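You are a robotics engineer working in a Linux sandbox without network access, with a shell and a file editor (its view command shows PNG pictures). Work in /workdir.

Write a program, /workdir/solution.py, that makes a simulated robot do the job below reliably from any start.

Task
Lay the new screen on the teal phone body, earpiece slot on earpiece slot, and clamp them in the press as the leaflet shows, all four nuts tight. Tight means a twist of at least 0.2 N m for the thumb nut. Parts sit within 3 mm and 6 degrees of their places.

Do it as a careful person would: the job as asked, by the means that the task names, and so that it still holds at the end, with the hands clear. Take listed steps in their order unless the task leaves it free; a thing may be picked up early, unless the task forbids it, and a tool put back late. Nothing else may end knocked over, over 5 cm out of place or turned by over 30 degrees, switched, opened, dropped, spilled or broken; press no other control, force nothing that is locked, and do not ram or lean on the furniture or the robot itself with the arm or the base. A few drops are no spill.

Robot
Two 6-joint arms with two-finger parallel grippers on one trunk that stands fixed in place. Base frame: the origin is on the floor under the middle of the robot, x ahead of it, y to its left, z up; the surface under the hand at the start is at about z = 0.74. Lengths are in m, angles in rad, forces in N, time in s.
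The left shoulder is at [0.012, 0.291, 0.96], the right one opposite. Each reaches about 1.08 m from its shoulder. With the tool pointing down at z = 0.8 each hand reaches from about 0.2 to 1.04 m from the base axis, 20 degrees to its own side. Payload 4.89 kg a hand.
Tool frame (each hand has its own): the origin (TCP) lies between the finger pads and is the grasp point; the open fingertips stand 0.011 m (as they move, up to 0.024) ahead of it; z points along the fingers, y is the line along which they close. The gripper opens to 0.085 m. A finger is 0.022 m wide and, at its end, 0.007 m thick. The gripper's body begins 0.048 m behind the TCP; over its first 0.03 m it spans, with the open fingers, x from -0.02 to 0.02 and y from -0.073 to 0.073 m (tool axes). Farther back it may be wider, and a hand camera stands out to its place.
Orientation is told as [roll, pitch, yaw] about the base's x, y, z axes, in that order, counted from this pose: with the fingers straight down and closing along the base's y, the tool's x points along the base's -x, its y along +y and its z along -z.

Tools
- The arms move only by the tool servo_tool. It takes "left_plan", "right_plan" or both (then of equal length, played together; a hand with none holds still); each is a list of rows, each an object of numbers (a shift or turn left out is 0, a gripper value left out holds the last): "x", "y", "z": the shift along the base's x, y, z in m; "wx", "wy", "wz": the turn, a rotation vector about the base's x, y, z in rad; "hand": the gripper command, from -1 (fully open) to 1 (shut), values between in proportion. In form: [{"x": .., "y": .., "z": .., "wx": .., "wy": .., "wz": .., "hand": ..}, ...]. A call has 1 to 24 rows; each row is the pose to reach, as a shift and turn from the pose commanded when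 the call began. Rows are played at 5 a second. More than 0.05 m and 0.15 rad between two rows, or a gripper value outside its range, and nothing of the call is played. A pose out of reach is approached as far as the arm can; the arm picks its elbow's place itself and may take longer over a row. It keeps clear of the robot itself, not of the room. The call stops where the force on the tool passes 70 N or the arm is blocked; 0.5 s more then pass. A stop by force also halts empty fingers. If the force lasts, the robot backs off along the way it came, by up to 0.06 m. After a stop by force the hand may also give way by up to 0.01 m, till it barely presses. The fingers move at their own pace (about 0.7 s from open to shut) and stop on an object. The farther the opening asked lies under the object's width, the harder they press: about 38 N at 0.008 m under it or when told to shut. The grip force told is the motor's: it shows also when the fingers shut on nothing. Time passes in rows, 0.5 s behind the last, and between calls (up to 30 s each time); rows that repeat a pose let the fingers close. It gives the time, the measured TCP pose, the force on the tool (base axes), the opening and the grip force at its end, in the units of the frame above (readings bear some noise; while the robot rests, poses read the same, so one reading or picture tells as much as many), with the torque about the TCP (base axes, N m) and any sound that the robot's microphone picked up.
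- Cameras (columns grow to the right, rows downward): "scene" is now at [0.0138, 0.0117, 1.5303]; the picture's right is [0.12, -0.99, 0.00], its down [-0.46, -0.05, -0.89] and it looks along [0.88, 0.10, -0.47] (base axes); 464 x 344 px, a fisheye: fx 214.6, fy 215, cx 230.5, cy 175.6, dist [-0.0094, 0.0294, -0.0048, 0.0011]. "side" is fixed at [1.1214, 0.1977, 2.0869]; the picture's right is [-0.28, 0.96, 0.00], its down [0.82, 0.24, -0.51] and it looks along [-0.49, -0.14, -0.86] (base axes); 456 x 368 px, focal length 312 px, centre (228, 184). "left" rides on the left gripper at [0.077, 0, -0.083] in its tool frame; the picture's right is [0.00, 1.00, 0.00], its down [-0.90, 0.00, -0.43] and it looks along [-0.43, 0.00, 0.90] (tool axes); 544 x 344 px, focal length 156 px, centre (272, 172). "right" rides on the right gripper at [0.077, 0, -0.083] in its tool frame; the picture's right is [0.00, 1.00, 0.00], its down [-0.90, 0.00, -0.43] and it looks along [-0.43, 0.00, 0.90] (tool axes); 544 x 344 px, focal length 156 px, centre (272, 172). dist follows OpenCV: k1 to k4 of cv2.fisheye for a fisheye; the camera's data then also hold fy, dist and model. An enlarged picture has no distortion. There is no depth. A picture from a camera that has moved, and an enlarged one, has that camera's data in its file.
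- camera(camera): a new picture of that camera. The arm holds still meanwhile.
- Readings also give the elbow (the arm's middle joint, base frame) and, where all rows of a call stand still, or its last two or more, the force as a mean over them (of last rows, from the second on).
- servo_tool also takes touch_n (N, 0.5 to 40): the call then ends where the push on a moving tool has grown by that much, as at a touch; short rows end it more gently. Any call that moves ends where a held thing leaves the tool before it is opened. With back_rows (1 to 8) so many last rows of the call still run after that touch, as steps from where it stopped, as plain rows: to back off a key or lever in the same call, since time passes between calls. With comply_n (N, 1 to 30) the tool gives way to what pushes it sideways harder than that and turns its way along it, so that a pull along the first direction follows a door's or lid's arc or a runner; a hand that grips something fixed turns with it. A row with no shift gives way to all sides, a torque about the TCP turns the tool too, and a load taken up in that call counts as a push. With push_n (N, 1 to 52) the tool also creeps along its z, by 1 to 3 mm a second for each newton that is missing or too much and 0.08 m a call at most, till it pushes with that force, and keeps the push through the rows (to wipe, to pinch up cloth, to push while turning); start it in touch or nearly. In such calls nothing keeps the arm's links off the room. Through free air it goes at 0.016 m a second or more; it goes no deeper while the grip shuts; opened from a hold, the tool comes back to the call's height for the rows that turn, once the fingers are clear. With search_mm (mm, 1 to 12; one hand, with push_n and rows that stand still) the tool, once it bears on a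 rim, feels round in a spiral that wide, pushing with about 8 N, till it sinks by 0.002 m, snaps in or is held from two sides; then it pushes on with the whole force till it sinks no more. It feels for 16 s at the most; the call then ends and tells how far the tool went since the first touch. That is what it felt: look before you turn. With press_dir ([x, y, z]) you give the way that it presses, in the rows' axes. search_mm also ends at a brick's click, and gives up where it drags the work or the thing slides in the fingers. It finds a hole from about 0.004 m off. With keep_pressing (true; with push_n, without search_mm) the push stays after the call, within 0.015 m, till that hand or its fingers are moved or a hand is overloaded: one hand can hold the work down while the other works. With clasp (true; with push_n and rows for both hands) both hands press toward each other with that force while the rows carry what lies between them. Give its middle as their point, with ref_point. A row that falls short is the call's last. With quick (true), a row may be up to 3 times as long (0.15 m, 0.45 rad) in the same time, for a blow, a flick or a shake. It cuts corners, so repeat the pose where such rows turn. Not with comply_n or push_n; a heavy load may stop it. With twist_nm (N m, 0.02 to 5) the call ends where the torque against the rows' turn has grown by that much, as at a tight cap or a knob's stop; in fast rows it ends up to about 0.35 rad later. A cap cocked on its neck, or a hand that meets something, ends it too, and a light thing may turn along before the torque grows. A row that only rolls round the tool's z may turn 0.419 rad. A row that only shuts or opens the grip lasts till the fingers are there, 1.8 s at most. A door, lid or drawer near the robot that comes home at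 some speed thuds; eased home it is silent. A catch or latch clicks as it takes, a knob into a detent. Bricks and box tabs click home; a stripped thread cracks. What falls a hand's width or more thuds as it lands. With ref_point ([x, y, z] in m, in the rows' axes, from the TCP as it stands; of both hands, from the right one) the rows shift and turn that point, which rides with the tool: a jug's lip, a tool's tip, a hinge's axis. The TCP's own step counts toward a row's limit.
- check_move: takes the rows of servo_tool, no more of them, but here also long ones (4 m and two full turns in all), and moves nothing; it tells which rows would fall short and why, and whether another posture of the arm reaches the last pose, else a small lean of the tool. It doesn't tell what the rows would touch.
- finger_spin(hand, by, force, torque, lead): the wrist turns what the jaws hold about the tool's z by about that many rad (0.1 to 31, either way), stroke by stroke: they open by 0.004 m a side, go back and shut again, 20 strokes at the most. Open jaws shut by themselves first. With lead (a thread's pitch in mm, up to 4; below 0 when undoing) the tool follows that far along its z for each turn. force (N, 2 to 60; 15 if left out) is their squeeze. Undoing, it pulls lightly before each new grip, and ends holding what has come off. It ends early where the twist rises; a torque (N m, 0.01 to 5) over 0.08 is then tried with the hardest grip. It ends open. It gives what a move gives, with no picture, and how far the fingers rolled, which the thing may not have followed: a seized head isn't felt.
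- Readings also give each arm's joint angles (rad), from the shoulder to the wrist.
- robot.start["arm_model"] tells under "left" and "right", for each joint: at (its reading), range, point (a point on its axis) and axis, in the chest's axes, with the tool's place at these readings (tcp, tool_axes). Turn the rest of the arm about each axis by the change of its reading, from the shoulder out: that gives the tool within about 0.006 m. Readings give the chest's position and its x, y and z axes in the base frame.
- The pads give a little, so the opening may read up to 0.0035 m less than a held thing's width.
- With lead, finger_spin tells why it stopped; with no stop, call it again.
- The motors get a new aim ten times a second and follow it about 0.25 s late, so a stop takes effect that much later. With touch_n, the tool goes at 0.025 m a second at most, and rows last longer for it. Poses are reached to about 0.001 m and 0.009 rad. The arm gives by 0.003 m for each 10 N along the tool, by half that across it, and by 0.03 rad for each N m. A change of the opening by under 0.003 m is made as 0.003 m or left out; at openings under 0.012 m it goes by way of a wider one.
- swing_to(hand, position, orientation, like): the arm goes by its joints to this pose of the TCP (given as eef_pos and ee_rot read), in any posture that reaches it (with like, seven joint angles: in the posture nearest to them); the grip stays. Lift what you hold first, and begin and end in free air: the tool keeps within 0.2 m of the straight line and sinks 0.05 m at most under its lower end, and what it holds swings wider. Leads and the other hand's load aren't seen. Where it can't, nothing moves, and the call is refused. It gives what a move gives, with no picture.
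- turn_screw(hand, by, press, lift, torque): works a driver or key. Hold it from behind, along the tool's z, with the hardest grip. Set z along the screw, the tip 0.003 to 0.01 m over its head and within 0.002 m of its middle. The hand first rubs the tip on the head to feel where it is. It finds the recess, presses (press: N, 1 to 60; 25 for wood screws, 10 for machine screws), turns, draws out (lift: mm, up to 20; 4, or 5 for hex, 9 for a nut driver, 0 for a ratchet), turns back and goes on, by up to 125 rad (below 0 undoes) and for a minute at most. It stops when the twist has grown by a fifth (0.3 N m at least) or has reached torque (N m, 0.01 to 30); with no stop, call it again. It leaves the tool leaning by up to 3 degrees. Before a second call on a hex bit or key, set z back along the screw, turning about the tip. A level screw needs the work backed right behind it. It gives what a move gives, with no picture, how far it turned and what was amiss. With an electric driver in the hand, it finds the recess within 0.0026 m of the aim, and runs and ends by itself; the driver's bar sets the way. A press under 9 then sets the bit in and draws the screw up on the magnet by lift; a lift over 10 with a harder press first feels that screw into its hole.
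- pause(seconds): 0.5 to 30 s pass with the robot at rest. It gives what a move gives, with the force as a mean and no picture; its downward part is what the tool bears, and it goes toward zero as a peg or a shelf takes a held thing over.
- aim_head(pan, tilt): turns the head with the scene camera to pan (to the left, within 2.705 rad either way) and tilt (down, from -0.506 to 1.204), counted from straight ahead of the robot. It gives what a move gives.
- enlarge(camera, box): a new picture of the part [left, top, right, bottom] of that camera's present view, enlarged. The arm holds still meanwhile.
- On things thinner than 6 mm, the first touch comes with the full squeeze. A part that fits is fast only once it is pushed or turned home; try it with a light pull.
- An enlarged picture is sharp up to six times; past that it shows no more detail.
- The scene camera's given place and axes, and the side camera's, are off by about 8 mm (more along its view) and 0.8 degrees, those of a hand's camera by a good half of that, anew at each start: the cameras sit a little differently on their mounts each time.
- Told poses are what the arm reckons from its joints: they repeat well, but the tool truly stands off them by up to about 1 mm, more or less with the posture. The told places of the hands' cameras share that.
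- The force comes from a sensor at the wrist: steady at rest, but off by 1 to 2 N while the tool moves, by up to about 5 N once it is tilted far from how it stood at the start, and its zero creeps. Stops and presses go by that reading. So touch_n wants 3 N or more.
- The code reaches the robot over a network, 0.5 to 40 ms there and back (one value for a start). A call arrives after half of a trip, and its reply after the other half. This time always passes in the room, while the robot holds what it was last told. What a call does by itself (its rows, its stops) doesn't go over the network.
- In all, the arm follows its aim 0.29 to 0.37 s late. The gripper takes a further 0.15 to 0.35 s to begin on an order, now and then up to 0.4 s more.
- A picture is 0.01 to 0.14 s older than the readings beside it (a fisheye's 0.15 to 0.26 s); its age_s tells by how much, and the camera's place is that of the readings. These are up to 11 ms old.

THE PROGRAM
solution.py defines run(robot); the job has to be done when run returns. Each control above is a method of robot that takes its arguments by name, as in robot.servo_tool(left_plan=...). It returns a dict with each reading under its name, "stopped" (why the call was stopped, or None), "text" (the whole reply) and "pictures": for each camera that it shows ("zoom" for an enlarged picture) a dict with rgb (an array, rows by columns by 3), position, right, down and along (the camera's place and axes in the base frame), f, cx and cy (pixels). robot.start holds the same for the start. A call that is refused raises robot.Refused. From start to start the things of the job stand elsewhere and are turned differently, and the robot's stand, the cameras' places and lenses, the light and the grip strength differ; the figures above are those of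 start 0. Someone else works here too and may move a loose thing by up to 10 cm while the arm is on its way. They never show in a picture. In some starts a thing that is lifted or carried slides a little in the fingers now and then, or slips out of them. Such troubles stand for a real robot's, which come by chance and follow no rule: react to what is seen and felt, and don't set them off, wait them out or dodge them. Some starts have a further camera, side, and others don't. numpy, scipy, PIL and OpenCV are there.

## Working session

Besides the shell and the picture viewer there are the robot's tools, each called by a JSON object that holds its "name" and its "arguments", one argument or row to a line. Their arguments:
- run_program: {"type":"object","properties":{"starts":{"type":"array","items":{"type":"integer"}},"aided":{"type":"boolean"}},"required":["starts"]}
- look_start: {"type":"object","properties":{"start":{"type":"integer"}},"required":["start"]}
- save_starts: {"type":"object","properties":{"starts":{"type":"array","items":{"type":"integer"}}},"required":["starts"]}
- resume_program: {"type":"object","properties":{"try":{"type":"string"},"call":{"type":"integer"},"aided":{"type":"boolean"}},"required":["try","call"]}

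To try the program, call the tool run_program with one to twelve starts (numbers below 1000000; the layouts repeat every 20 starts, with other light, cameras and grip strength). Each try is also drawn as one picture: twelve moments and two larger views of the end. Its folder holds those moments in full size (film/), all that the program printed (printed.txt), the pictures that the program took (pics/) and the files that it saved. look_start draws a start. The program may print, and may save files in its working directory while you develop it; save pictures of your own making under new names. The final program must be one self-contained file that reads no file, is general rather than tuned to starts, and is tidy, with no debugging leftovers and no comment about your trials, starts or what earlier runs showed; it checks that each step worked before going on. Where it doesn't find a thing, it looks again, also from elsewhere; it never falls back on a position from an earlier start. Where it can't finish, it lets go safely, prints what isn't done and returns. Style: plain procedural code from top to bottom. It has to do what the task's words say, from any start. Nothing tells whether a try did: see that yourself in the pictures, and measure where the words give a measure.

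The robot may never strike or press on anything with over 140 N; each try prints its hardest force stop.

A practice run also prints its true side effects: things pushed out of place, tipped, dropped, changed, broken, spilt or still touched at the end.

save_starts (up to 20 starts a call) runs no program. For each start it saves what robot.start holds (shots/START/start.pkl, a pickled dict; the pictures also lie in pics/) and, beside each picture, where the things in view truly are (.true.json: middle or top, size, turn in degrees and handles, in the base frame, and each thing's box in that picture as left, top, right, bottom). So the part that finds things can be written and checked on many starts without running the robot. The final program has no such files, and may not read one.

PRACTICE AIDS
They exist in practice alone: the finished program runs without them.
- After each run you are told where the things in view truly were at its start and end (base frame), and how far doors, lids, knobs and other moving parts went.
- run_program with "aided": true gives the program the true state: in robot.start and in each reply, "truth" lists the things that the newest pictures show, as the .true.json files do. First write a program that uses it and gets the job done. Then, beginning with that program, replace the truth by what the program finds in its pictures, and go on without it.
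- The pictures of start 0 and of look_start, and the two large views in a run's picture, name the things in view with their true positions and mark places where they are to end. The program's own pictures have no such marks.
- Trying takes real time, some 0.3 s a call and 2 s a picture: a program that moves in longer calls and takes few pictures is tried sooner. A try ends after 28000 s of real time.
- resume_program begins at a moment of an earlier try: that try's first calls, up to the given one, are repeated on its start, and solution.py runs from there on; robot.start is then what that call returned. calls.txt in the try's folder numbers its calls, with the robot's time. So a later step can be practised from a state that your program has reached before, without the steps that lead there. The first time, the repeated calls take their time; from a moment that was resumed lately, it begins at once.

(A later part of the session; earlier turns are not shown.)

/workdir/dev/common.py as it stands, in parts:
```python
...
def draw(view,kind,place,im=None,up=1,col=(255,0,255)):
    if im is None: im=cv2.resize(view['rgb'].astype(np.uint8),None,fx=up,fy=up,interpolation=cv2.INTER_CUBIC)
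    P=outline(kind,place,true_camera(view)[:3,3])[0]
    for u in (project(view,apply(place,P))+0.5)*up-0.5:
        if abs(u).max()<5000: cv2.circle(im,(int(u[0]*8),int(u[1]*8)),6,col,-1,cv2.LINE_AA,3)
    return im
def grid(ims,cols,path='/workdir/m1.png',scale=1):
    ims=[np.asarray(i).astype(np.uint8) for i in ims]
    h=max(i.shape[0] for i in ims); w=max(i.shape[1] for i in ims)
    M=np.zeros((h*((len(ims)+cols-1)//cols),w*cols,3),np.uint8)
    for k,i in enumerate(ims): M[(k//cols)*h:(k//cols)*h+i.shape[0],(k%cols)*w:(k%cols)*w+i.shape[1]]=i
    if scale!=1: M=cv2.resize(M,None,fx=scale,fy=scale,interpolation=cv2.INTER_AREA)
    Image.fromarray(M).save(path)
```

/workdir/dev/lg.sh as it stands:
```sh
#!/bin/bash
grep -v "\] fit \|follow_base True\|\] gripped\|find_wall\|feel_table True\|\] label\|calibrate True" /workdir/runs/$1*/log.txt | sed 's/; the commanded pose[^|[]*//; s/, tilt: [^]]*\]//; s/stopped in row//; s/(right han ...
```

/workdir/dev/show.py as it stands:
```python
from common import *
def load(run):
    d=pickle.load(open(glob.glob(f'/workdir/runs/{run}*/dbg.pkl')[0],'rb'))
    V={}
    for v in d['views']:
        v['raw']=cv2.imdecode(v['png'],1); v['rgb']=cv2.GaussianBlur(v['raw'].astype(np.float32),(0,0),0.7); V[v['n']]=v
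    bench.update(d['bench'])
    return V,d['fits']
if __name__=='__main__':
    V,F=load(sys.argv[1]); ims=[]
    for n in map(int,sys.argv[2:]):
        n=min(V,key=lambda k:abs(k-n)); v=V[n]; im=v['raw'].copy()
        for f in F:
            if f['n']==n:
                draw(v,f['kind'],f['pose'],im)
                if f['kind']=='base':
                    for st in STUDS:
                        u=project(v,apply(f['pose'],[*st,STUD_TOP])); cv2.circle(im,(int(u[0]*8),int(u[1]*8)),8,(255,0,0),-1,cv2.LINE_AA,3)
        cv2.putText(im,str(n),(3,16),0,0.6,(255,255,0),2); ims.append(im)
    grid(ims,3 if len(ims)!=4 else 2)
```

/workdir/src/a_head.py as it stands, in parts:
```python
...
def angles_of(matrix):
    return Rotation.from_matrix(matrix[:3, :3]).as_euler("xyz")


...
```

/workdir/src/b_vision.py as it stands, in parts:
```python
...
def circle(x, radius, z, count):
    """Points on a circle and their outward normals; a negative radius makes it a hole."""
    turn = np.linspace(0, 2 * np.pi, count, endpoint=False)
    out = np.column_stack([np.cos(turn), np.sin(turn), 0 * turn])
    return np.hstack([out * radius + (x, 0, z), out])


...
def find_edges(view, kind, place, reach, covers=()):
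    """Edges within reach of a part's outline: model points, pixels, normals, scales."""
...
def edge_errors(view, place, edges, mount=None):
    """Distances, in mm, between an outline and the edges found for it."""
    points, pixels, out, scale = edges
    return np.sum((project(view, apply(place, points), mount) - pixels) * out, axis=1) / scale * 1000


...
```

```bash
cd /workdir; dev/lg.sh 020_start59 200 | tail -70
```

```text
[32 t49] survey bed561,-13 bod651,-7 scr741,-4 pad639,-427 pla720,-463 bar477,-400 bar521,-564 nut723,-233 nut527,-318 nut485,-225 nut518,-151 sle435,-232 sle463,-302 sle531,-436 sle465,-80 | w 0.0848
[36 t61] locate bed True 1.0 [ 1. -0. 93.] [561.9 -14.2 755.7] vs truth [-0.1 -0.2 -0.3] tilt 0 | w 0.0848 g 0.1
[36 t61] plan bed [ 0.  0. 93.] [ 0.6271 -0.2137  0.7542] | w 0.0848 g 0.1
[41 t72] lifted bed | w 0.0588 g 23.5
[43 t74] slide bed 1.0 0.265 [-0.2426 -0.0443 -0.1014] -0.1948 | w 0.0588 g 22.7
[46 t78] put bed 0.0005 | w 0.0588 g 23.6
[47 t78] slide bed 0.9559 0.1498 [-0.0172  0.005   0.1865] -0.2424 | w 0.0588 g 23.6
[47 t78] off [ 0.2147 -0.1881  0.4981] [-0.1144  0.2293 -0.0355] | w 0.0588 g 23.6
[54 t85] locate bed True 0.975 [ 1. -0. 90.] [ 627.2 -214.2  754.6] vs truth [ 0.3 -0.2  0.6] tilt 0 | w 0.0848 g 0.1
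[54 t85] PLACED bed | w 0.0848 g 0.1
[58 t88] locate body True 0.9458 [  0.  -0. -87.] [651.3  -9.  756.5] vs truth [0.3 0.1 0. ] tilt 0 | w 0.0848 g 0.1
[58 t88] plan body [ 0.  0. 93.] [ 0.627  -0.2141  0.7582] | w 0.0848 g 0.1
[64 t101] lifted body | w 0.0588 g 23.8
[66 t103] slide body 1.0 0.0507 [ 0.0222  0.0051 -0.0441] -0.0702 | w 0.0588 g 23.2
[71 t109] put body 0.0009 | w 0.0588 g 24.0
[72 t109] slide body 1.0 0.0184 [0.001  0.0114 0.0045] 0.0027 | w 0.0588 g 24.0
[72 t109] off [0.2539 0.6602 0.8967] [-0.4577 -0.6308  0.0375] | w 0.0588 g 24.0
[79 t116] locate body True 0.9849 [  0.   0. -90.] [ 627.4 -214.3  758.8] vs truth [-0.6 -0.3  0.3] tilt 0 | w 0.0853 g 0.2
[79 t116] PLACED body | w 0.0853 g 0.2
[83 t119] locate screen True 0.9679 [ -2.   0. -87.] [741.5  -3.9 756.2] vs truth [0.6 0.1 0.2] tilt 0 | w 0.0853 g 0.1
[83 t119] plan screen [ 0.  0. 93.] [ 0.6271 -0.2139  0.7645] | w 0.0853 g 0.1
[88 t130] lifted screen | w 0.0556 g 22.7
[90 t132] slide screen 0.9231 0.3121 [ 0.0927 -0.0186 -0.3894] -0.3527 | w 0.0556 g 23.6
[95 t138] put screen 0.0004 | w 0.0556 g 23.1
[96 t138] slide screen 0.7912 0.6569 [ 0.3214 -0.0008 -0.4239] -1.202 | w 0.0556 g 23.1
[96 t138] off [-0.5359 -0.5042 -0.0148] [ 0.0529 -0.7436 -0.11  ] | w 0.0556 g 23.1
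[103 t145] locate screen False 0.6679 [ -2.   0. -89.] [ 626.5 -213.9  765. ] vs truth [0.5 0.1 0. ] tilt 1 | w 0.0848 g 0.1
[113 t158] survey scr656,-233 pad636,-427 pla720,-463 bar477,-402 bar521,-564 nut723,-232 nut527,-317 nut486,-224 nut519,-150 sle463,-302 sle435,-232 sle530,-435 sle465,-80 | w 0.0848 g 0.1
[118 t167] locate screen False 0.1179 [ -4.  21. -90.] [ 654.1 -231.6  759.6] vs truth [ 28.2 -17.9  -5.5] tilt 1 | w 0.0848 g 0.0
[128 t182] survey scr759,125 pad636,-427 pla720,-463 bar477,-402 bar521,-564 nut722,-232 nut486,-225 nut526,-318 nut518,-151 sle435,-232 sle462,-303 sle530,-436 sle465,-80 | w 0.0848 g 0.0
[132 t192] locate screen False 0.2679 [ 4. -3. 91.] [769.9 132.1 744.1] vs truth [144.  346.1 -20.9] tilt 1 | w 0.0848 g 0.0
[142 t206] survey scr626,-161 pad636,-427 pla720,-463 bar477,-402 bar521,-564 nut722,-232 nut486,-225 nut527,-318 nut518,-150 sle435,-232 sle463,-303 sle530,-436 sle465,-80 | w 0.0848 g 0.1
[147 t215] locate screen False 0.1214 [ -5. -41.   2.] [ 614.7 -159.4  769.4] vs truth [-12.   54.7   4.2] tilt 1 | w 0.0848 g 0.0
[157 t229] survey scr626,-259 pad639,-426 pla720,-462 bar479,-401 bar521,-563 nut723,-232 nut486,-224 nut526,-316 nut520,-149 sle436,-231 sle463,-302 sle531,-435 sle465,-79 | w 0.0848 g 0.0
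[162 t239] locate screen False 0.175 [ 12. -17. 177.] [ 625.7 -257.1  747.2] vs truth [  0.  -42.9 -17.9] tilt 1 | w 0.0848 g 0.2
[172 t253] survey scr639,122 pad639,-427 pla720,-463 bar479,-400 bar521,-564 nut722,-232 nut486,-224 nut527,-317 nut519,-150 sle463,-302 sle436,-232 sle530,-435 sle465,-80 | w 0.0848 g 0.1
[176 t263] locate screen False 0.2643 [ -2. -25.  94.] [633.9 120.3 771. ] vs truth [  7.9 333.8   5.9] tilt 1 | w 0.0848 g 0.0
[186 t275] survey scr605,-155 pad636,-427 pla720,-463 bar477,-400 bar521,-564 nut723,-233 nut526,-317 nut485,-224 nut520,-149 sle435,-231 sle463,-302 sle530,-436 sle465,-80 | w 0.0848 g 0.1
[191 t284] locate screen False 0.1464 [-11.   1.   1.] [ 593.6 -158.6  780.2] vs truth [-32.4  55.6  15.2] tilt 1 | w 0.0848 g 0.1
[201 t297] survey scr632,-197 pad636,-430 pla720,-463 bar477,-402 bar521,-564 nut723,-233 nut526,-317 nut486,-225 nut520,-151 sle463,-303 sle435,-232 sle530,-436 sle465,-80 | w 0.0848 g 0.1
[206 t306] locate screen False 0.5357 [ 7. -1. 91.] [ 624.7 -200.7  774.6] vs truth [-1.2 13.3  9.6] tilt 1 | w 0.0848 g 0.1
[216 t322] survey scr687,113 pad636,-427 pla720,-463 bar477,-400 bar519,-564 nut723,-232 nut527,-317 nut486,-225 nut519,-151 sle435,-232 sle462,-302 sle529,-435 sle465,-80 | w 0.0848 g 0.1
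[220 t331] locate screen False 0.1 [  4.   1. -90.] [696.4 107.2 766.9] vs truth [ 70.3 321.2   1.9] tilt 1 | w 0.0848 g 0.1
[230 t345] survey scr620,-233 pad636,-430 pla720,-463 bar477,-400 bar521,-564 nut527,-318 nut723,-233 nut486,-225 nut519,-151 sle435,-232 sle463,-302 sle530,-436 sle465,-80 | w 0.0848 g 0.1
[235 t354] locate screen False 0.5429 [ -1.   2. -89.] [ 622.1 -211.4  774.1] vs truth [-3.9  2.6  9.1] tilt 1 | w 0.0848 g 0.0
[245 t368] survey scr587,-236 pad636,-427 pla720,-463 bar477,-400 bar521,-564 nut527,-317 nut723,-233 nut485,-224 nut519,-150 sle463,-302 sle436,-232 sle530,-436 sle465,-80 | w 0.0848 g 0.0
[250 t377] locate screen False 0.3286 [-36.  -4. -91.] [ 586.6 -234.6  758.4] vs truth [-38.8 -20.6  -6.8] tilt 1 | w 0.0848 g 0.0
[260 t388] survey scr489,95 pad636,-427 pla720,-463 bar477,-402 bar521,-564 nut723,-232 nut486,-224 nut526,-317 nut519,-150 sle435,-232 sle463,-303 sle530,-435 sle465,-80 | w 0.0848 g 0.0
[264 t399] locate screen False 0.2321 [-10.  -0.  -0.] [490.2 108.5 745.8] vs truth [-135.8  322.7  -19.2] tilt 1 | w 0.0848 g 0.1
[274 t414] survey pad639,-427 pla720,-463 bar477,-400 bar521,-564 nut724,-233 nut527,-317 nut485,-224 nut520,-150 sle435,-232 sle463,-302 sle530,-436 sle465,-80 | w 0.0848 g 0.0
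```

```bash
cd /workdir; dev/lg.sh 020_start43 200 | tail -32;  dev/lg.sh 020_start43 200 | grep -i screen
```

```text
[214 t275] PLACED sleeve | w 0.0851 g 0.0
[218 t277] locate sleeve True 1.008 [-0. -0.  0.] [ 876.9 -104.5  739.8] vs truth [ 0.8 -0.5  0.3] tilt 0 | w 0.0851 g 0.1
[218 t277] plan sleeve [0. 0. 0.] [ 0.8395 -0.3314  0.7542] | w 0.0851 g 0.1
[223 t286] lifted sleeve | w 0.0157 g 18.9
[225 t288] slide sleeve 0.9538 0.331 [ 0.8896  0.0571 -2.0051] 2.4894 | w 0.0157 g 19.3
[230 t294] put sleeve 0.0001 | w 0.0157 g 19.4
[237 t299] locate sleeve True 0.9268 [-0. -1. -4.] [ 840.1 -331.1  755. ] vs truth [-0.1 -1.   1.5] tilt 0 | w 0.0848 g 0.0
[237 t299] PLACED sleeve | w 0.0848 g 0.0
[241 t303] locate bar True 0.825 [-5. -0. 76.] [ 626.4 -503.5  739.5] vs truth [ 1.1 -0.4 -0.5] tilt 0 | w 0.0848 g 0.1
[241 t303] plan bar [   0.    0. -104.] [ 0.7631 -0.2825  0.7772] | w 0.0848 g 0.1
[246 t314] lifted bar | w 0.0179 g 18.9
[249 t321] slide bar 0.9464 0.3981 [-0.025  -0.0805 -0.6115] 0.093 | w 0.0179 g 19.1
[254 t325] put bar 0.0073 | w 0.0179 g 19.1
[255 t333] STOP servo_tool  3 : SANK[0.7642, -0.281, 0.8023] | w 0.0179 g 19.5
[255 t333] search 0.0  3 : SANK| w 0.0179 g 19.5
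[256 t333] slide bar 0.9434 0.768 [ 0.4376 -0.0748 -0.5442] -0.7437 | w 0.0179 g 19.5
[256 t333] off [-2.2284  0.9037 -0.5389] [-0.6271 -0.6919 -0.1675] | w 0.0179 g 19.5
[263 t340] locate bar True 0.81 [ -0.   0. -93.] [ 763.9 -281.3  777.6] vs truth [-0.1 -0.3  0.6] tilt 0 | w 0.0851 g 0.1
[263 t340] PLACED bar | w 0.0851 g 0.1
[267 t346] locate bar True 0.8511 [1. 1. 9.] [ 615.3 -637.8  740.3] vs truth [ 0.4 -0.9  0.2] tilt 0 | w 0.0851 g 0.1
[267 t346] drag [ -0. -24. -65.] [-0.0194  0.0673] | w 0.0851 g 0.1
[276 t366] locate bar False 0.0 [ 0.  0. 10.] [ 595.7 -570.7  740.2] vs truth [-19.3  64.3   0.2] tilt 0 | w 0.0848 g 0.1
[286 t376] survey bar614,-635 nut627,-307 nut562,-341 nut542,-217 nut539,-59 | w 0.0848 g 0.1
[290 t384] locate bar True 0.7979 [ 1.  0. 10.] [ 614.7 -635.1  740.2] vs truth [-0.3 -0.2  0.2] tilt 0 | w 0.0848 g 0.2
[290 t384] drag [ -0. -24. -65.] [-0.0192  0.0673] | w 0.0848 g 0.2
[299 t405] locate bar False 0.0 [ 0.  0. 10.] [ 595.4 -567.8  740.2] vs truth [-18.6  64.2   0.2] tilt 0 | w 0.0851 g 0.0
[309 t414] survey bar614,-631 nut627,-306 nut562,-340 nut542,-216 nut539,-58 | w 0.0851 g 0.0
[313 t421] locate bar True 0.7926 [1. 1. 9.] [ 613.9 -631.9  740.9] vs truth [-0.   0.   0.9] tilt 0 | w 0.0851 g 0.0
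[313 t421] drag [ -0. -24. -65.] [-0.019   0.0674] | w 0.0851 g 0.0
[322 t444] locate bar False 0.0 [ 0.  0. 10.] [ 595.1 -565.1  740.2] vs truth [-86.9  51.9   0.2] tilt 0 | w 0.0851 g 0.1
[332 t454] survey bar682,-617 nut627,-307 nut562,-341 nut542,-216 nut539,-58 | w 0.0851 g 0.1
[336 t463] locate bar True 0.9176 [1. 1. 9.] [ 682.4 -617.2  739.5] vs truth [ 0.5 -0.3 -0.5] tilt 0 | w 0.0851 g 0.1
[83 t117] locate screen True 1.0 [ -1.   0. -92.] [795.7 -82.7 756.1] vs truth [ 0.8 -0.7  0.1] tilt 0 | w 0.0851 g 0.1
[83 t117] plan screen [ 0.  0. 88.] [ 0.8032 -0.2846  0.7645] | w 0.0851 g 0.1
[88 t129] lifted screen | w 0.0557 g 16.6
[90 t132] slide screen 0.957 0.2073 [ 0.2012  0.0577 -0.0024] -0.1416 | w 0.0557 g 16.2
[93 t136] put screen 0.0006 | w 0.0557 g 16.5
[94 t136] slide screen 0.9677 0.1705 [ 0.0279 -0.0187 -0.2393] -0.2325 | w 0.0557 g 16.5
[101 t141] locate screen True 0.6893 [ -2.  -0. 176.] [ 803.1 -283.6  765.2] vs truth [ 0.1 -0.6  0.2] tilt 1 | w 0.0848 g 0.1
[101 t141] PLACED screen | w 0.0848 g 0.1
```

```bash
cd /workdir; awk '$1>=267 && $1<=276' runs/020_start43/all.txt | cut -c1-260; ls runs/020_start43 runs/020_start43/film; cd dev; python3 show.py 020_start59 100 103 96 83
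```

```text
268 servo_tool {'right_plan': 13} [0.6111, -0.63, 0.8352] [0.002, -0.422, -1.14] [0.2, 0.4, -0.1] 0.0 22.5 None
269 servo_tool {'right_plan': 20, 'touch_n': 4.0} [0.611, -0.629, 0.7743] [-0.004, -0.417, -1.143] [0.6, -0.2, 0.6] 0.0 22.6 stopped in row 20 (right hand): the force on the tool changed by as much as was asked; the commanded pose now lies on the row's line, a
270 servo_tool {'right_plan': 14, 'push_n': 8, 'press_dir': [0, 0, -1]} [0.5929, -0.5632, 0.7662] [0.0, -0.426, -1.145] [1.8, -5.0, 8.6] 0.0 22.4 None
271 servo_tool {'right_plan': 4} [0.5914, -0.5612, 0.8311] [-0.002, -0.417, -1.143] [0.4, 0.0, -0.2] 0.0 22.2 None
272 servo_tool {'right_plan': 1} [0.5911, -0.5612, 0.836] [-0.002, -0.417, -1.143] [0.9, 0.4, -0.6] 0.0 22.8 None
273 servo_tool {'right_plan': 13} [0.6039, -0.5348, 0.8797] [-0.004, -0.002, -0.002] [0.6, 0.3, 0.2] 0.0848 0.2 None
275 servo_tool {'right_plan': 2} [0.6037, -0.4539, 0.8809] [-0.002, 0.003, 0.002] [0.4, 0.2, 0.6] 0.0848 0.1 None
runs/020_start43:
all.txt
calls.txt
dbg.pkl
film
film.png
log.txt
pics
printed.txt
solution.py

runs/020_start43/film:
00_0s.png
01_26s.png
02_50s.png
03_76s.png
04_102s.png
05_129s.png
06_164s.png
07_207s.png
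08_259s.png
09_307s.png
10_390s.png
11_467s.png
```

View /workdir/m1.png

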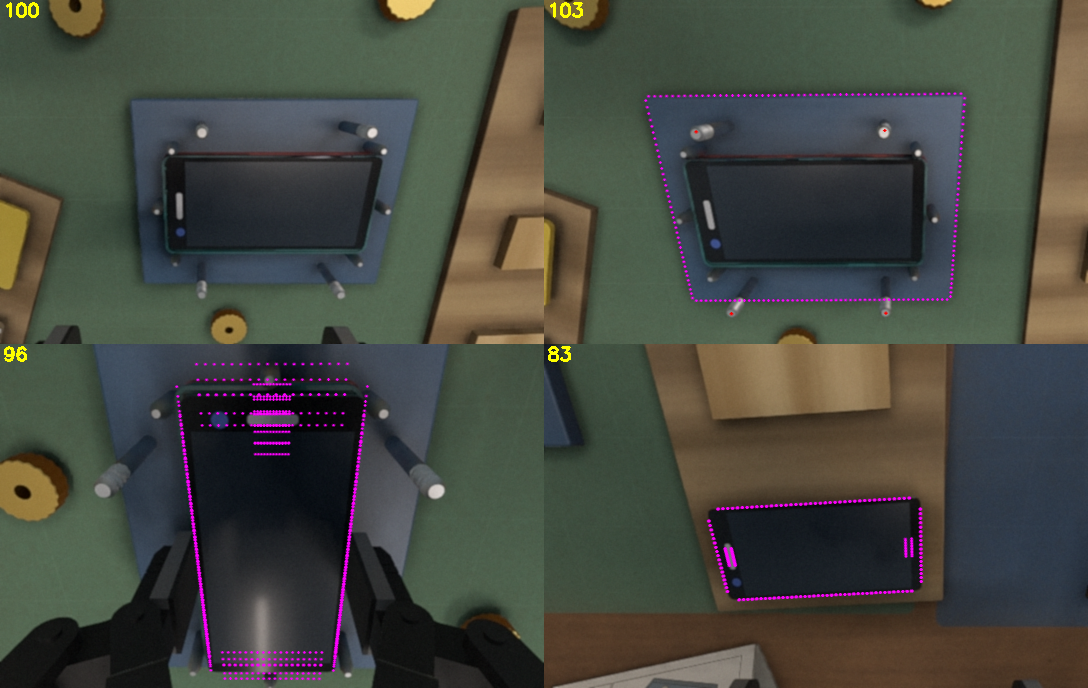

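View /workdir/runs/020_start43/film.png

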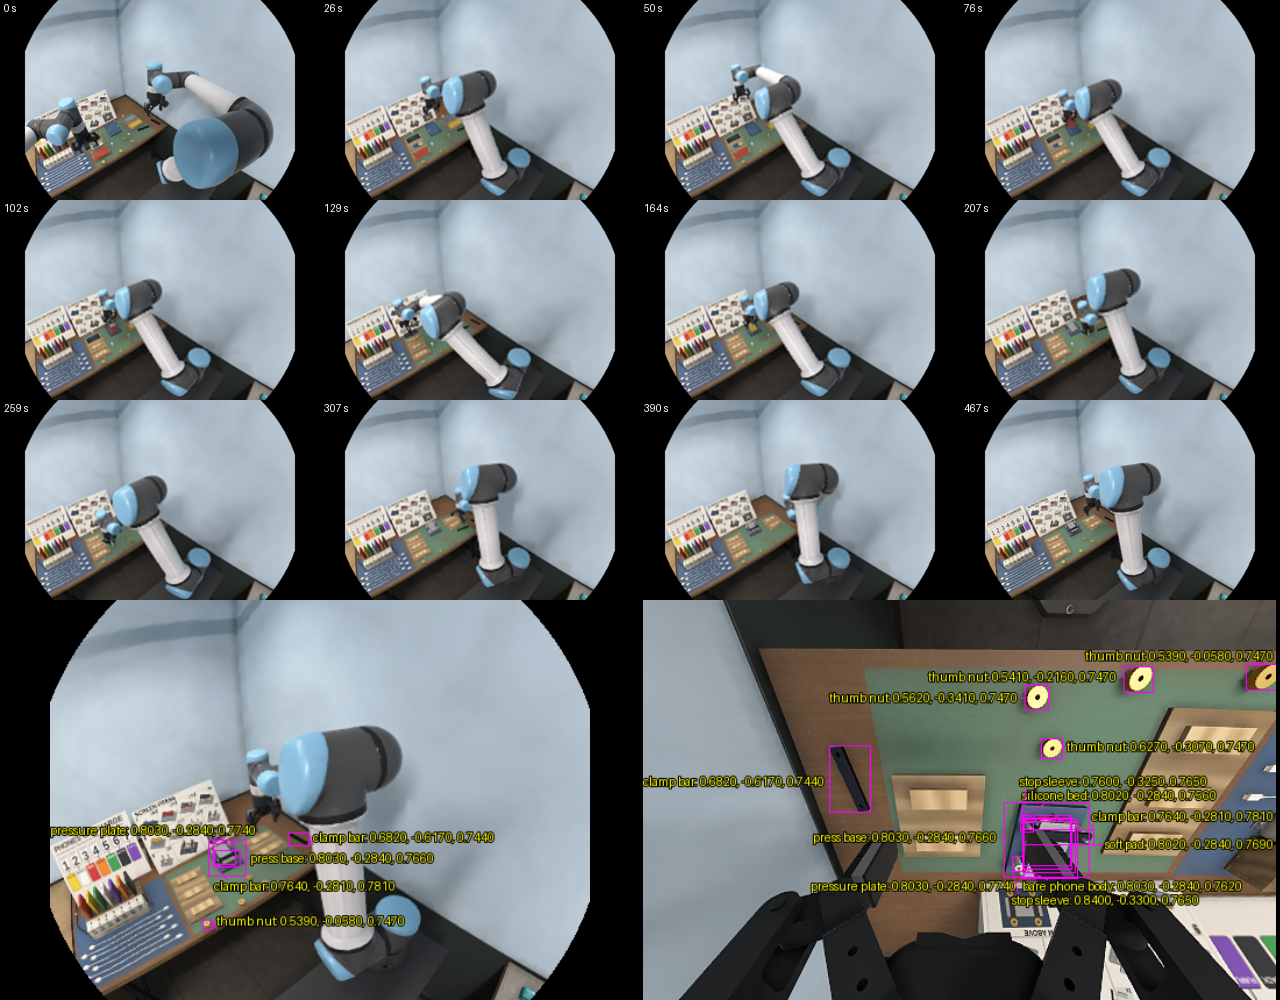

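```bash
cd /workdir; cat runs/020*/log.txt | grep "\] locate" | grep True | awk '{print $4, $6}' | sort | awk '{a[$1]=a[$1]" "sprintf("%.2f",$2)} END{for(k in a) print k, a[k]}'; for s in 40 44 53 55; do echo == $s; dev/lg.sh 020_start$s 230 | grep -v "slide\|lifted\|PLACED\|locate.*True\| off \|spin" | grep -v "plan [a-z]* \[ *-\?0\. *-\?0\. " | cut -c1-250 | head -70; done
```

```text
screen  0.69 0.85 0.87 0.89 0.92 0.94 0.97 0.98 0.98 0.98 1.00 1.00 1.00
bed  0.93 0.96 0.96 0.97 0.97 0.97 0.98 0.98 0.99 1.00 1.00 1.00
pad  0.83 0.92 0.99 0.99 0.99 0.99 1.00 1.00 1.00 1.00
nut  0.81 0.84 0.85 0.86 0.88 0.89 0.89 0.91 0.91 0.92 0.92 0.92 0.92 0.93 0.93 0.93 0.93 0.93 0.93 0.94 0.94 0.94 0.94 0.95 0.95 0.96 0.96 0.96 0.96 0.97 0.97 0.97 0.97 0.97 0.98 0.99
body  0.84 0.89 0.90 0.90 0.92 0.95 0.95 0.95 0.96 0.96 0.97 0.98
plate  0.84 0.88 0.95 0.97 0.99 0.99 0.99 1.00 1.00 1.00
sleeve  0.77 0.80 0.80 0.81 0.81 0.83 0.83 0.84 0.87 0.88 0.89 0.90 0.90 0.91 0.91 0.91 0.92 0.92 0.92 0.92 0.93 0.93 0.93 0.93 0.93 0.93 0.93 0.93 0.94 0.95 0.96 0.96 0.96 0.97 0.97 0.98 0.98 0.98 0.99 1.00 1.00 1.00 1.01 1.02 1.02 1.02 1.03 1.06
bar  0.73 0.77 0.79 0.79 0.80 0.81 0.81 0.81 0.81 0.81 0.82 0.82 0.82 0.82 0.83 0.84 0.84 0.84 0.85 0.88 0.92 0.97
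== 40
[32 t50] survey bed739,18 bod829,24 scr919,30 pad811,-378 pla901,-384 bar656,-359 bar716,-415 nut735,-242 nut699,-166 nut652,-31 nut998,-219 sle713,-119 sle678,-250 sle959,-87 sle655,-128 | w 0.0853 g 0.1
[48 t84] put bed 0.0004 | w 0.0589 g 28.4
[72 t112] put body 0.0002 | w 0.0589 g 28.5
[84 t122] plan screen [  0.  48. -86.] [0.8295 0.0236 0.756 ] | w 0.0853 g 0.0
[110 t177] put screen 0.0009 | w 0.0561 g 27.5
[134 t207] put pad 0.0018 | w 0.0589 g 28.2
[157 t234] put plate -0.0005 | w 0.0589 g 29.2
[169 t244] plan sleeve [  0. -16.  15.] [0.8295 0.0236 0.756 ] | w 0.0853 g 0.1
[192 t280] put sleeve 0.026 | w 0.0161 g 22.8
[193 t287] STOP servo_tool  3 : SANK[0.8991, -0.2171, 0.7926] | w 0.0161 g 22.6
[193 t287] search -0.0099  3 : SANK| w 0.0161 g 22.6
[221 t318] survey bar657,-360 bar717,-416 nut736,-243 nut700,-167 nut654,-32 nut998,-219 sle679,-252 sle833,33 sle656,-129 | w 0.0853 g 0.0
[235 t342] put sleeve -0.0004 | w 0.0152 g 29.0
[256 t373] put sleeve 0.0002 | w 0.0149 g 29.1
[279 t398] put sleeve 0.0143 | w 0.0149 g 19.6
[280 t403] STOP servo_tool  3 : SANK[0.8895, -0.1383, 0.7944] | w 0.0149 g 19.9
[280 t403] search -0.0081  3 : SANK| w 0.0149 g 19.9
[302 t430] put bar 0.0106 | w 0.018 g 20.1
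[303 t437] STOP servo_tool  3 : SANK[0.8569, -0.2219, 0.8013] | w 0.018 g 21.0
[303 t437] search -0.0002  3 : SANK| w 0.018 g 21.0
[311 t442] put bar 0.0099 | w 0.018 g 20.5
[312 t451] STOP servo_tool  3 : SANK[0.8575, -0.2221, 0.8012] | w 0.018 g 21.0
[312 t451] search 0.0009  3 : SANK| w 0.018 g 21.0
[336 t482] put bar -0.0002 | w 0.018 g 20.9
[360 t511] put nut -0.0005 | w 0.0257 g 28.1
[390 t717] tighten [26.0, 26.0, 25.7, 25.1, 24.8, 24.5, 24.5, 24.8, 25.1, 25.7] [0.   0.21 0.33] | w 0.0245 g 28.2
[401 t726] plan nut [  0. -16.  -0.] [ 0.9015 -0.3844  0.756 ] | w 0.0853 g 0.1
[424 t764] put nut -0.0007 | w 0.0239 g 21.9
[456 t963] tighten [25.1, 25.1, 25.1, 25.7, 26.0, 26.0, 26.0, 25.7, 25.1, 24.5] [0.   0.23 0.26 0.26 0.35] | w 0.0239 g 28.4
[477 t988] put nut -0.0002 | w 0.0239 g 21.8
[508 t1195] tighten [24.8, 25.1, 25.7, 26.0, 26.0, 26.0, 25.7, 25.1, 24.8, 23.9] [0.   0.23 0.28 0.33] | w 0.0245 g 28.6
[531 t1220] put nut -0.0012 | w 0.0257 g 28.0
[560 t1423] tighten [25.7, 26.0, 26.0, 25.7, 25.7, 25.1, 24.5, 23.9, 24.8, 25.1] [0.   0.32] | w 0.0245 g 28.4
== 44
[32 t51] survey bed761,-53 bod851,-68 scr938,-86 pad836,-485 pla914,-527 bar680,-467 bar636,-455 nut769,-253 nut672,-286 nut665,-106 nut682,-599 sle749,-309 sle727,-392 sle730,-430 sle691,-209 | w 0.085 g 0.1
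[46 t80] put bed 0.0006 | w 0.0587 g 37.3
[68 t108] put body 0.0001 | w 0.0587 g 41.5
[80 t118] plan screen [ -0. -16.  80.] [ 0.761  -0.0534  0.7561] | w 0.0853 g 0.1
[104 t163] put screen 0.001 | w 0.0554 g 33.2
[128 t193] put pad 0.0001 | w 0.0587 g 32.6
[152 t224] put plate 0.0004 | w 0.0587 g 40.9
[176 t252] put sleeve -0.0001 | w 0.0158 g 29.2
[198 t278] put sleeve -0.0003 | w 0.0155 g 30.1
[221 t304] put sleeve 0.0142 | w 0.0155 g 29.5
[222 t324] search -0.0089 None | w 0.0148 g 28.9
[245 t352] put sleeve 0.0012 | w 0.0151 g 31.1
[254 t362] blocked 0.0046 | w 0.0241 g 0.0
[262 t373] blocked 0.0042 | w 0.0241 g 0.4
[270 t383] blocked 0.0052 | w 0.0245 g 0.3
[278 t394] blocked 0.0063 | w 0.0238 g 0.0
[300 t421] put bar 0.0039 | w 0.018 g 27.8
[308 t427] put bar 0.0034 | w 0.018 g 28.6
[317 t434] put bar 0.004 | w 0.018 g 28.4
[324 t440] put bar 0.0003 | w 0.018 g 27.8
[347 t468] put bar -0.0001 | w 0.018 g 29.9
[371 t493] put nut -0.0005 | w 0.0248 g 24.8
[400 t703] tighten [24.1, 24.1, 24.5, 24.8, 25.6, 25.6, 25.9, 25.9, 25.6, 25.2] [0.   0.35] | w 0.0241 g 40.9
[422 t729] put nut -0.0 | w 0.0252 g 32.4
[452 t932] tighten [24.5, 24.5, 24.8, 25.2, 25.6, 25.9, 25.9, 25.9, 25.6, 25.2] [0.   0.31 0.32] | w 0.0241 g 41.8
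[475 t962] put nut -0.0005 | w 0.0241 g 24.7
[505 t1179] tighten [25.6, 24.8, 24.5, 24.1, 24.5, 25.2, 25.6, 25.6, 25.9, 25.9] [0.   0.3  0.38] | w 0.0241 g 41.8
[516 t1189] plan nut [  0. -16. -90.] [ 0.761  -0.0534  0.7561] | w 0.0853 g 0.0
[540 t1230] put nut -0.0007 | w 0.0256 g 35.7
[569 t1440] tighten [25.2, 25.6, 25.9, 25.9, 25.6, 25.6, 25.2, 24.5, 24.5, 24.8] [0.   0.37] | w 0.0245 g 41.5
== 53
[32 t50] survey bed514,-4 bod604,-7 scr697,-10 pad640,-394 pla727,-400 bar556,-413 bar466,-435 nut530,-241 nut419,-112 nut570,-522 nut474,-530 sle733,-213 sle523,-301 sle741,-129 sle437,-4 | w 0.0848 g 0.0
[46 t79] put bed 0.0003 | w 0.0592 g 42.0
[68 t107] put body -0.0001 | w 0.0589 g 42.2
[92 t138] put screen 0.0008 | w 0.0557 g 41.7
[116 t174] put pad -0.0003 | w 0.0589 g 41.3
[140 t210] put plate -0.0 | w 0.0589 g 42.8
[162 t233] put sleeve -0.0 | w 0.0157 g 29.3
[185 t260] put sleeve -0.0002 | w 0.0157 g 25.8
[206 t285] put sleeve 0.0144 | w 0.016 g 28.6
[207 t304] search -0.0087 None | w 0.016 g 28.3
[230 t331] put sleeve -0.0005 | w 0.0157 g 28.3
[252 t360] put bar -0.0001 | w 0.0179 g 33.9
[276 t389] put bar 0.0003 | w 0.0179 g 30.3
[298 t414] put nut 0.0 | w 0.024 g 32.9
[329 t621] tighten [25.3, 25.3, 25.3, 25.6, 25.6, 25.9, 25.9, 25.6, 25.3, 24.8] [0.   0.2  0.23 0.36] | w 0.024 g 42.8
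[352 t651] put nut -0.0005 | w 0.0256 g 40.9
[382 t862] tighten [25.3, 24.8, 24.0, 24.0, 24.0, 24.0, 24.0, 24.3, 24.8, 25.3] [0.   0.29 0.35] | w 0.024 g 42.3
[393 t874] plan nut [ -0. -16. -45.] [ 0.6972 -0.0096  0.7561] | w 0.0851 g 0.1
[416 t916] put nut -0.0 | w 0.0253 g 41.0
[446 t1127] tighten [24.0, 24.0, 24.0, 24.0, 24.3, 24.8, 25.6, 25.6, 25.9, 25.9] [0.   0.31 0.39] | w 0.024 g 42.8
[457 t1136] plan nut [ -0.  -8. -60.] [ 0.5142 -0.0036  0.7561] | w 0.0851 g 0.0
[481 t1175] put nut -0.0004 | w 0.024 g 29.9
[510 t1382] tighten [24.3, 24.3, 24.3, 24.8, 25.3, 25.6, 25.9, 25.9, 25.9, 25.6] [0.   0.35] | w 0.0243 g 43.0
== 55
[32 t48] survey bed644,47 bod734,38 scr824,29 pad737,-382 pla827,-373 bar633,-401 bar585,-355 nut632,-149 nut871,-108 nut596,-88 nut556,-223 sle668,-250 sle529,-269 sle565,-23 sle603,-495 | w 0.0847 g 0.0
[48 t78] put bed 0.0001 | w 0.0592 g 32.2
[72 t107] put body 0.0002 | w 0.0588 g 32.3
[96 t136] put screen 0.0004 | w 0.0558 g 32.4
[119 t168] put pad 0.0001 | w 0.0592 g 32.8
[143 t200] put plate -0.0004 | w 0.0592 g 32.4
[167 t226] put sleeve 0.026 | w 0.0156 g 24.4
[168 t238] STOP servo_tool  3 : SANK[0.8124, -0.2183, 0.79] | w 0.0156 g 24.5
[168 t238] search -0.0125  3 : SANK| w 0.0156 g 24.5
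[191 t267] put sleeve -0.0001 | w 0.0156 g 24.5
[215 t299] put sleeve -0.0001 | w 0.016 g 25.4
[224 t313] blocked 0.0102 | w 0.0241 g 0.1
[234 t322] plan sleeve [  0. -24. -60.] [0.7337 0.038  0.756 ] | w 0.0853 g 0.1
[258 t360] put sleeve 0.0148 | w 0.016 g 22.2
[259 t365] STOP servo_tool  3 : SANK[0.8087, -0.1398, 0.7948] | w 0.016 g 22.0
[259 t365] search -0.0077  3 : SANK| w 0.016 g 22.0
[282 t394] put bar 0.0001 | w 0.018 g 24.5
[289 t400] put bar 0.001 | w 0.018 g 24.0
[311 t428] put bar -0.0004 | w 0.018 g 26.0
[320 t436] put bar 0.0009 | w 0.018 g 25.0
[328 t442] put bar 0.0042 | w 0.018 g 25.3
[329 t449] STOP servo_tool  3 : SANK[0.766, -0.1406, 0.8013] | w 0.018 g 25.3
[329 t449] search -0.0007  3 : SANK| w 0.018 g 25.3
[353 t476] put nut -0.0008 | w 0.0241 g 25.3
[383 t695] tighten [25.2, 24.8, 24.1, 24.1, 24.1, 24.5, 24.8, 25.2, 25.5, 25.8] [0.   0.24 0.32] | w 0.0241 g 32.7
[404 t720] put nut -0.0001 | w 0.0241 g 25.9
[435 t924] tighten [24.1, 24.1, 24.1, 24.5, 24.8, 25.2, 25.5, 25.8, 25.8, 25.5] [0.   0.27 0.3  0.35] | w 0.0241 g 32.9
[458 t951] put nut 0.0001 | w 0.0241 g 28.8
[489 t1162] tighten [25.5, 25.8, 25.8, 25.8, 25.5, 25.2, 24.8, 24.1, 24.1, 24.5] [0.   0.24 0.28 0.32] | w 0.0241 g 32.5
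[510 t1186] put nut -0.0002 | w 0.0258 g 32.3
[541 t1399] tighten [24.1, 24.1, 24.1, 24.1, 24.5, 25.2, 25.5, 25.5, 25.8, 25.8] [0.   0.31 0.29 0.33] | w 0.0241 g 33.4
```

```bash
cd /workdir; dev/lg.sh 020_start40 200 | awk -F'[[ ]' '$2>=165 && $2<=230'; echo; dev/lg.sh 020_start44 200 | awk -F'[[ ]' '$2>=250 && $2<=330'; echo;  dev/lg.sh 020_start55 200 | awk -F'[[ ]' '$2>=220 && $2<=240'; awk '$1>=222 && $1<=226' runs/020_start55/all.txt | cut -c1-400;  awk '$1>=252 && $1<=256' runs/020_start44/all.txt | cut -c1-400
```

```text
[165 t241] locate plate True 1.0 [-0. -1. 97.] [ 850.7 -183.5  771.1] vs truth [-0.3  0.5  1.1] tilt 0 | w 0.0853 g 0.0
[165 t241] PLACED plate | w 0.0853 g 0.0
[169 t244] locate sleeve True 0.8 [ 1. -3. -0.] [960.  -87.  740.3] vs truth [ 0.5 -0.3  0.8] tilt 0 | w 0.0853 g 0.1
[169 t244] plan sleeve [  0. -16.  15.] [0.8295 0.0236 0.756 ] | w 0.0853 g 0.1
[173 t254] lifted sleeve | w 0.0155 g 18.2
[181 t266] locate sleeve True 0.7661 [ 0. -0. -0.] [ 712.9 -120.7  740.5] vs truth [-0.2  0.3  1. ] tilt 0 | w 0.0843 g 0.0
[181 t266] plan sleeve [ 0.  0. 15.] [ 0.8996 -0.2174  0.754 ] | w 0.0843 g 0.0
[186 t275] lifted sleeve | w 0.0161 g 22.5
[188 t277] slide sleeve 0.9219 0.3421 [ 0.4501 -0.0001 -0.9941] 1.9948 | w 0.0161 g 22.1
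[192 t280] put sleeve 0.026 | w 0.0161 g 22.8
[193 t287] STOP servo_tool  3 : SANK[0.8991, -0.2171, 0.7926] | w 0.0161 g 22.6
[193 t287] search -0.0099  3 : SANK| w 0.0161 g 22.6
[200 t292] locate sleeve True 0.8116 [-2.  2. -8.] [ 898.8 -217.8  754.1] vs truth [ 0.2 -0.5  0.6] tilt 0 | w 0.0853 g 0.1
[200 t292] PLACED sleeve | w 0.0853 g 0.1
[204 t298] locate sleeve True 0.9609 [-1.  1. -0.] [ 678.3 -251.7  740.4] vs truth [-0.6  0.5  0.9] tilt 0 | w 0.0853 g 0.0
[204 t298] plan sleeve [ 0.  0. -0.] [ 0.8012 -0.1495  0.754 ] | w 0.0853 g 0.0
[210 t308] lifted sleeve | w 0.0155 g 0.3
[221 t318] survey bar657,-360 bar717,-416 nut736,-243 nut700,-167 nut654,-32 nut998,-219 sle679,-252 sle833,33 sle656,-129 | w 0.0853 g 0.0
[225 t326] locate sleeve True 0.9609 [-1.  0. -0.] [ 678.5 -252.2  740.1] vs truth [-0.4 -0.1  0.6] tilt 0 | w 0.0853 g 0.0
[225 t326] plan sleeve [ 0.  0. -0.] [ 0.8012 -0.1495  0.754 ] | w 0.0853 g 0.0
[230 t335] lifted sleeve | w 0.0152 g 17.1

[252 t357] locate sleeve True 0.8968 [-3. -7.  4.] [ 944.3 -264.7  753.3] vs truth [ 1.8 -0.1 -0.3] tilt 0 | w 0.0842 g 0.2
[252 t357] plan sleeve [  0.   0. -11.] [ 0.836  -0.4854  0.7561] | w 0.0842 g 0.2
[254 t362] blocked 0.0046 | w 0.0241 g 0.0
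[260 t367] locate sleeve True 0.8672 [ 2. -8.  4.] [ 944.1 -262.9  755.4] vs truth [1.4 0.6 1.8] tilt 0 | w 0.0853 g 0.0
[260 t367] plan sleeve [  0.   0. -11.] [ 0.836  -0.4854  0.7561] | w 0.0853 g 0.0
[262 t373] blocked 0.0042 | w 0.0241 g 0.4
[268 t377] locate sleeve True 0.8031 [-2. -7.  4.] [ 943.9 -264.3  754.6] vs truth [ 1.4 -0.   1. ] tilt 0 | w 0.0853 g 0.0
[268 t377] plan sleeve [  0.   0. -11.] [ 0.836  -0.4854  0.7561] | w 0.0853 g 0.0
[270 t383] blocked 0.0052 | w 0.0245 g 0.3
[276 t388] locate sleeve True 0.808 [-4. -8.  4.] [ 943.8 -264.9  755.2] vs truth [ 1.1 -0.3  1.6] tilt 0 | w 0.085 g 0.0
[276 t388] plan sleeve [  0.   0. -11.] [ 0.836  -0.4854  0.7561] | w 0.085 g 0.0
[278 t394] blocked 0.0063 | w 0.0238 g 0.0
[284 t398] locate sleeve True 0.8321 [-0. -1.  3.] [ 941.7 -263.6  753.7] vs truth [0.4 0.4 0.2] tilt 0 | w 0.085 g 0.0
[284 t398] PLACED sleeve | w 0.085 g 0.0
[288 t402] locate bar True 0.84 [-1.  0. 84.] [ 680.8 -466.4  739.5] vs truth [ 0.7  0.6 -0.5] tilt 0 | w 0.085 g 0.1
[288 t402] plan bar [  0.   0. -96.] [ 0.8812 -0.3325  0.7771] | w 0.085 g 0.1
[293 t414] lifted bar | w 0.018 g 28.2
[295 t417] slide bar 0.9455 0.1962 [-0.3789 -0.0545 -0.2385] 0.4864 | w 0.018 g 28.1
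[300 t421] put bar 0.0039 | w 0.018 g 27.8
[301 t421] slide bar 0.8571 1.0409 [-0.7222 -0.0438 -1.221 ] -1.6147 | w 0.018 g 27.8
[301 t421] off [-0.748  -0.3375  2.6068] [ 0.5075 -1.7293 -0.1189] | w 0.018 g 27.8
[304 t424] slide bar 1.0 0.9135 [0.4671 0.0026 0.7175] 1.6425 | w 0.018 g 28.2
[308 t427] put bar 0.0034 | w 0.018 g 28.6
[309 t427] slide bar 0.875 1.0214 [-0.3     0.0263 -0.7752] -1.8976 | w 0.018 g 28.6
[309 t427] off [-0.3946 -0.2615  2.5661] [-0.0067 -1.9843 -0.2321] | w 0.018 g 28.6
[312 t429] slide bar 1.0 1.3201 [0.2887 0.0058 1.1503] 2.4269 | w 0.018 g 28.1
[317 t434] put bar 0.004 | w 0.018 g 28.4
[318 t434] slide bar 0.9464 1.187 [-0.0336 -0.0209 -1.0956] -2.1412 | w 0.018 g 28.4
[318 t434] off [-0.322   0.0359  2.8406] [ 0.1036 -1.8706 -0.1881] | w 0.018 g 28.4
[321 t436] slide bar 1.0 1.2732 [ 0.0165 -0.0404  1.1189] 2.3608 | w 0.018 g 28.0
[324 t440] put bar 0.0003 | w 0.018 g 27.8
[325 t440] slide bar 0.9245 1.0137 [-1.0325  0.0556  0.1962] -0.2344 | w 0.018 g 27.8
[325 t440] off [-2.1155 -0.2617  0.4422] [-0.0095 -0.2597 -0.2212] | w 0.018 g 27.8

[222 t307] locate sleeve True 0.8417 [  9.  -4. -88.] [ 728.6 -224.1  754. ] vs truth [ 1.7 -0.5  0.3] tilt 0 | w 0.0847 g 0.0
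[222 t307] plan sleeve [0. 0. 2.] [0.7337 0.038  0.756 ] | w 0.0847 g 0.0
[224 t313] blocked 0.0102 | w 0.0241 g 0.1
[230 t318] locate sleeve True 0.975 [  3.  -1. -88.] [ 725.9 -223.5  754.1] vs truth [ 0.3 -0.2  0.6] tilt 0 | w 0.0853 g 0.0
[230 t318] PLACED sleeve | w 0.0853 g 0.0
[234 t322] locate sleeve True 1.0 [-1. -0.  0.] [ 603.8 -497.4  738.5] vs truth [-0.3 -1.3 -1. ] tilt 0 | w 0.0853 g 0.1
[234 t322] plan sleeve [  0. -24. -60.] [0.7337 0.038  0.756 ] | w 0.0853 g 0.1
[238 t332] lifted sleeve | w 0.016 g 23.5
223 servo_tool {'right_plan': 2} [0.7265, -0.2227, 0.8354] [-0.002, 0.002, 0.038] [-0.2, 0.6, 0.4] 0.0241 0.0 None
224 servo_tool {'right_plan': 14, 'touch_n': 4.0} [0.7275, -0.2234, 0.7988] [0.005, -0.003, 0.038] [-0.8, -0.1, 1.1] 0.0241 0.1 stopped in row 10 (right hand): the force on the tool changed by as much as was asked; the commanded pose now lies on the row's line, as far along as the tool got
225 servo_tool {'right_plan': 3} [0.7267, -0.2237, 0.8399] [0.005, -0.003, 0.038] [-0.9, -0.2, -0.2] 0.0241 0.0 None
226 servo_tool {'right_plan': 2} [0.7485, -0.2639, 0.8797] [-0.002, 0.0, 0.004] [-0.8, 0.1, -0.3] 0.0853 0.1 None
253 servo_tool {'right_plan': 2} [0.9431, -0.2646, 0.8353] [0.005, 0.0, -0.201] [-0.2, 1.3, -0.3] 0.0241 0.0 None
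254 servo_tool {'right_plan': 14, 'touch_n': 4.0} [0.9433, -0.2646, 0.7934] [-0.003, 0.0, -0.201] [0.1, 0.7, -0.3] 0.0241 0.0 stopped in row 12 (right hand): the force on the tool changed by as much as was asked; the commanded pose now lies on the row's line, as far along as the tool got
255 servo_tool {'right_plan': 3} [0.9427, -0.264, 0.8399] [-0.003, 0.0, -0.201] [0.1, 0.5, -0.5] 0.0241 0.0 None
256 servo_tool {'right_plan': 2} [0.9433, -0.2995, 0.88] [-0.002, -0.002, 0.0] [0.4, 1.0, -0.6] 0.0853 0.0 None
```

```bash
cd /workdir/dev; cat > t_edge.py <<'E'
from show import *
def edges_pic(v,kind,p,up=2,reach=0.0006):
    im=cv2.resize(v['raw'],None,fx=up,fy=up,interpolation=cv2.INTER_CUBIC)
    im=np.clip(im.astype(float)*1.8,0,255).astype(np.uint8)
    draw(v,kind,p,im,up,(255,0,0))
    e=find_edges(v,kind,p,reach); err=edge_errors(v,p,e)
    for u,ok in zip((e[1]+0.5)*up-0.5,np.abs(err)<np.maximum(0.45,600/e[3])):
        cv2.circle(im,(int(u[0]*8),int(u[1]*8)),10,(0,255,0) if ok else (255,255,0),-1,cv2.LINE_AA,3)
    return im
if __name__=='__main__':
    V,F=load(sys.argv[1]); n=int(sys.argv[2]); kind=sys.argv[3]
    fs=[f for f in F if f['n']==n and f['kind']==kind]
    for f in fs: print(round(f['q'],2),f['pose'][:3,3],np.degrees(angles_of(f['pose'])))
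    f=max(fs,key=lambda f:f['q'])
    grid([edges_pic(V[k],kind,f['pose']) for k in f['ns']],1)
E
python3 t_edge.py 020_start59 102 screen
```

```text
0.67 [ 0.6265 -0.2139  0.765 ] [ -1.6905   0.4082 -89.481 ]
0.67 [ 0.6265 -0.2139  0.765 ] [ -1.7064   0.4114 -89.4848]
0.55 [ 0.6267 -0.2139  0.7642] [ -2.0616   1.4102 -89.4329]
0.67 [ 0.6265 -0.2139  0.765 ] [ -1.7515   0.4161 -89.4788]
0.67 [ 0.6265 -0.2139  0.765 ] [ -1.7387   0.4124 -89.4912]
0.55 [ 0.6267 -0.2139  0.7641] [ -2.047    1.4991 -89.4104]
0.68 [ 0.6265 -0.2139  0.765 ] [ -1.718    0.4166 -89.4683]
0.67 [ 0.6265 -0.2139  0.765 ] [ -1.7418   0.4092 -89.4958]
0.56 [ 0.6266 -0.2139  0.7647] [ -2.089    0.9236 -89.4733]
0.67 [ 0.6265 -0.2139  0.765 ] [ -1.6377   0.372  -89.4702]
0.41 [ 0.6229 -0.1712  0.7971] [-16.1178  61.9223  71.387 ]
0.37 [ 0.6284 -0.1986  0.7578] [-13.8907   5.7817  88.9377]
0.3 [ 0.6284 -0.2048  0.7581] [-1.5548  9.6401 88.7126]
0.36 [ 0.6284 -0.1987  0.7576] [-13.165    5.4349  89.0217]
0.37 [ 0.6284 -0.1986  0.7578] [-14.1416   5.6619  88.98  ]
0.31 [ 0.6296 -0.2047  0.754 ] [-12.7385   8.077   88.4843]
0.31 [ 0.6247 -0.1916  0.7761] [ 0.5618 30.1178 85.0603]
0.34 [ 0.6286 -0.1997  0.7578] [-10.0358   3.6668  89.6659]
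0.31 [ 0.6274 -0.2039  0.7582] [ 1.7578 13.5001 88.4268]
0.42 [ 0.623  -0.1712  0.7971] [-17.1154  61.7736  70.2979]
```

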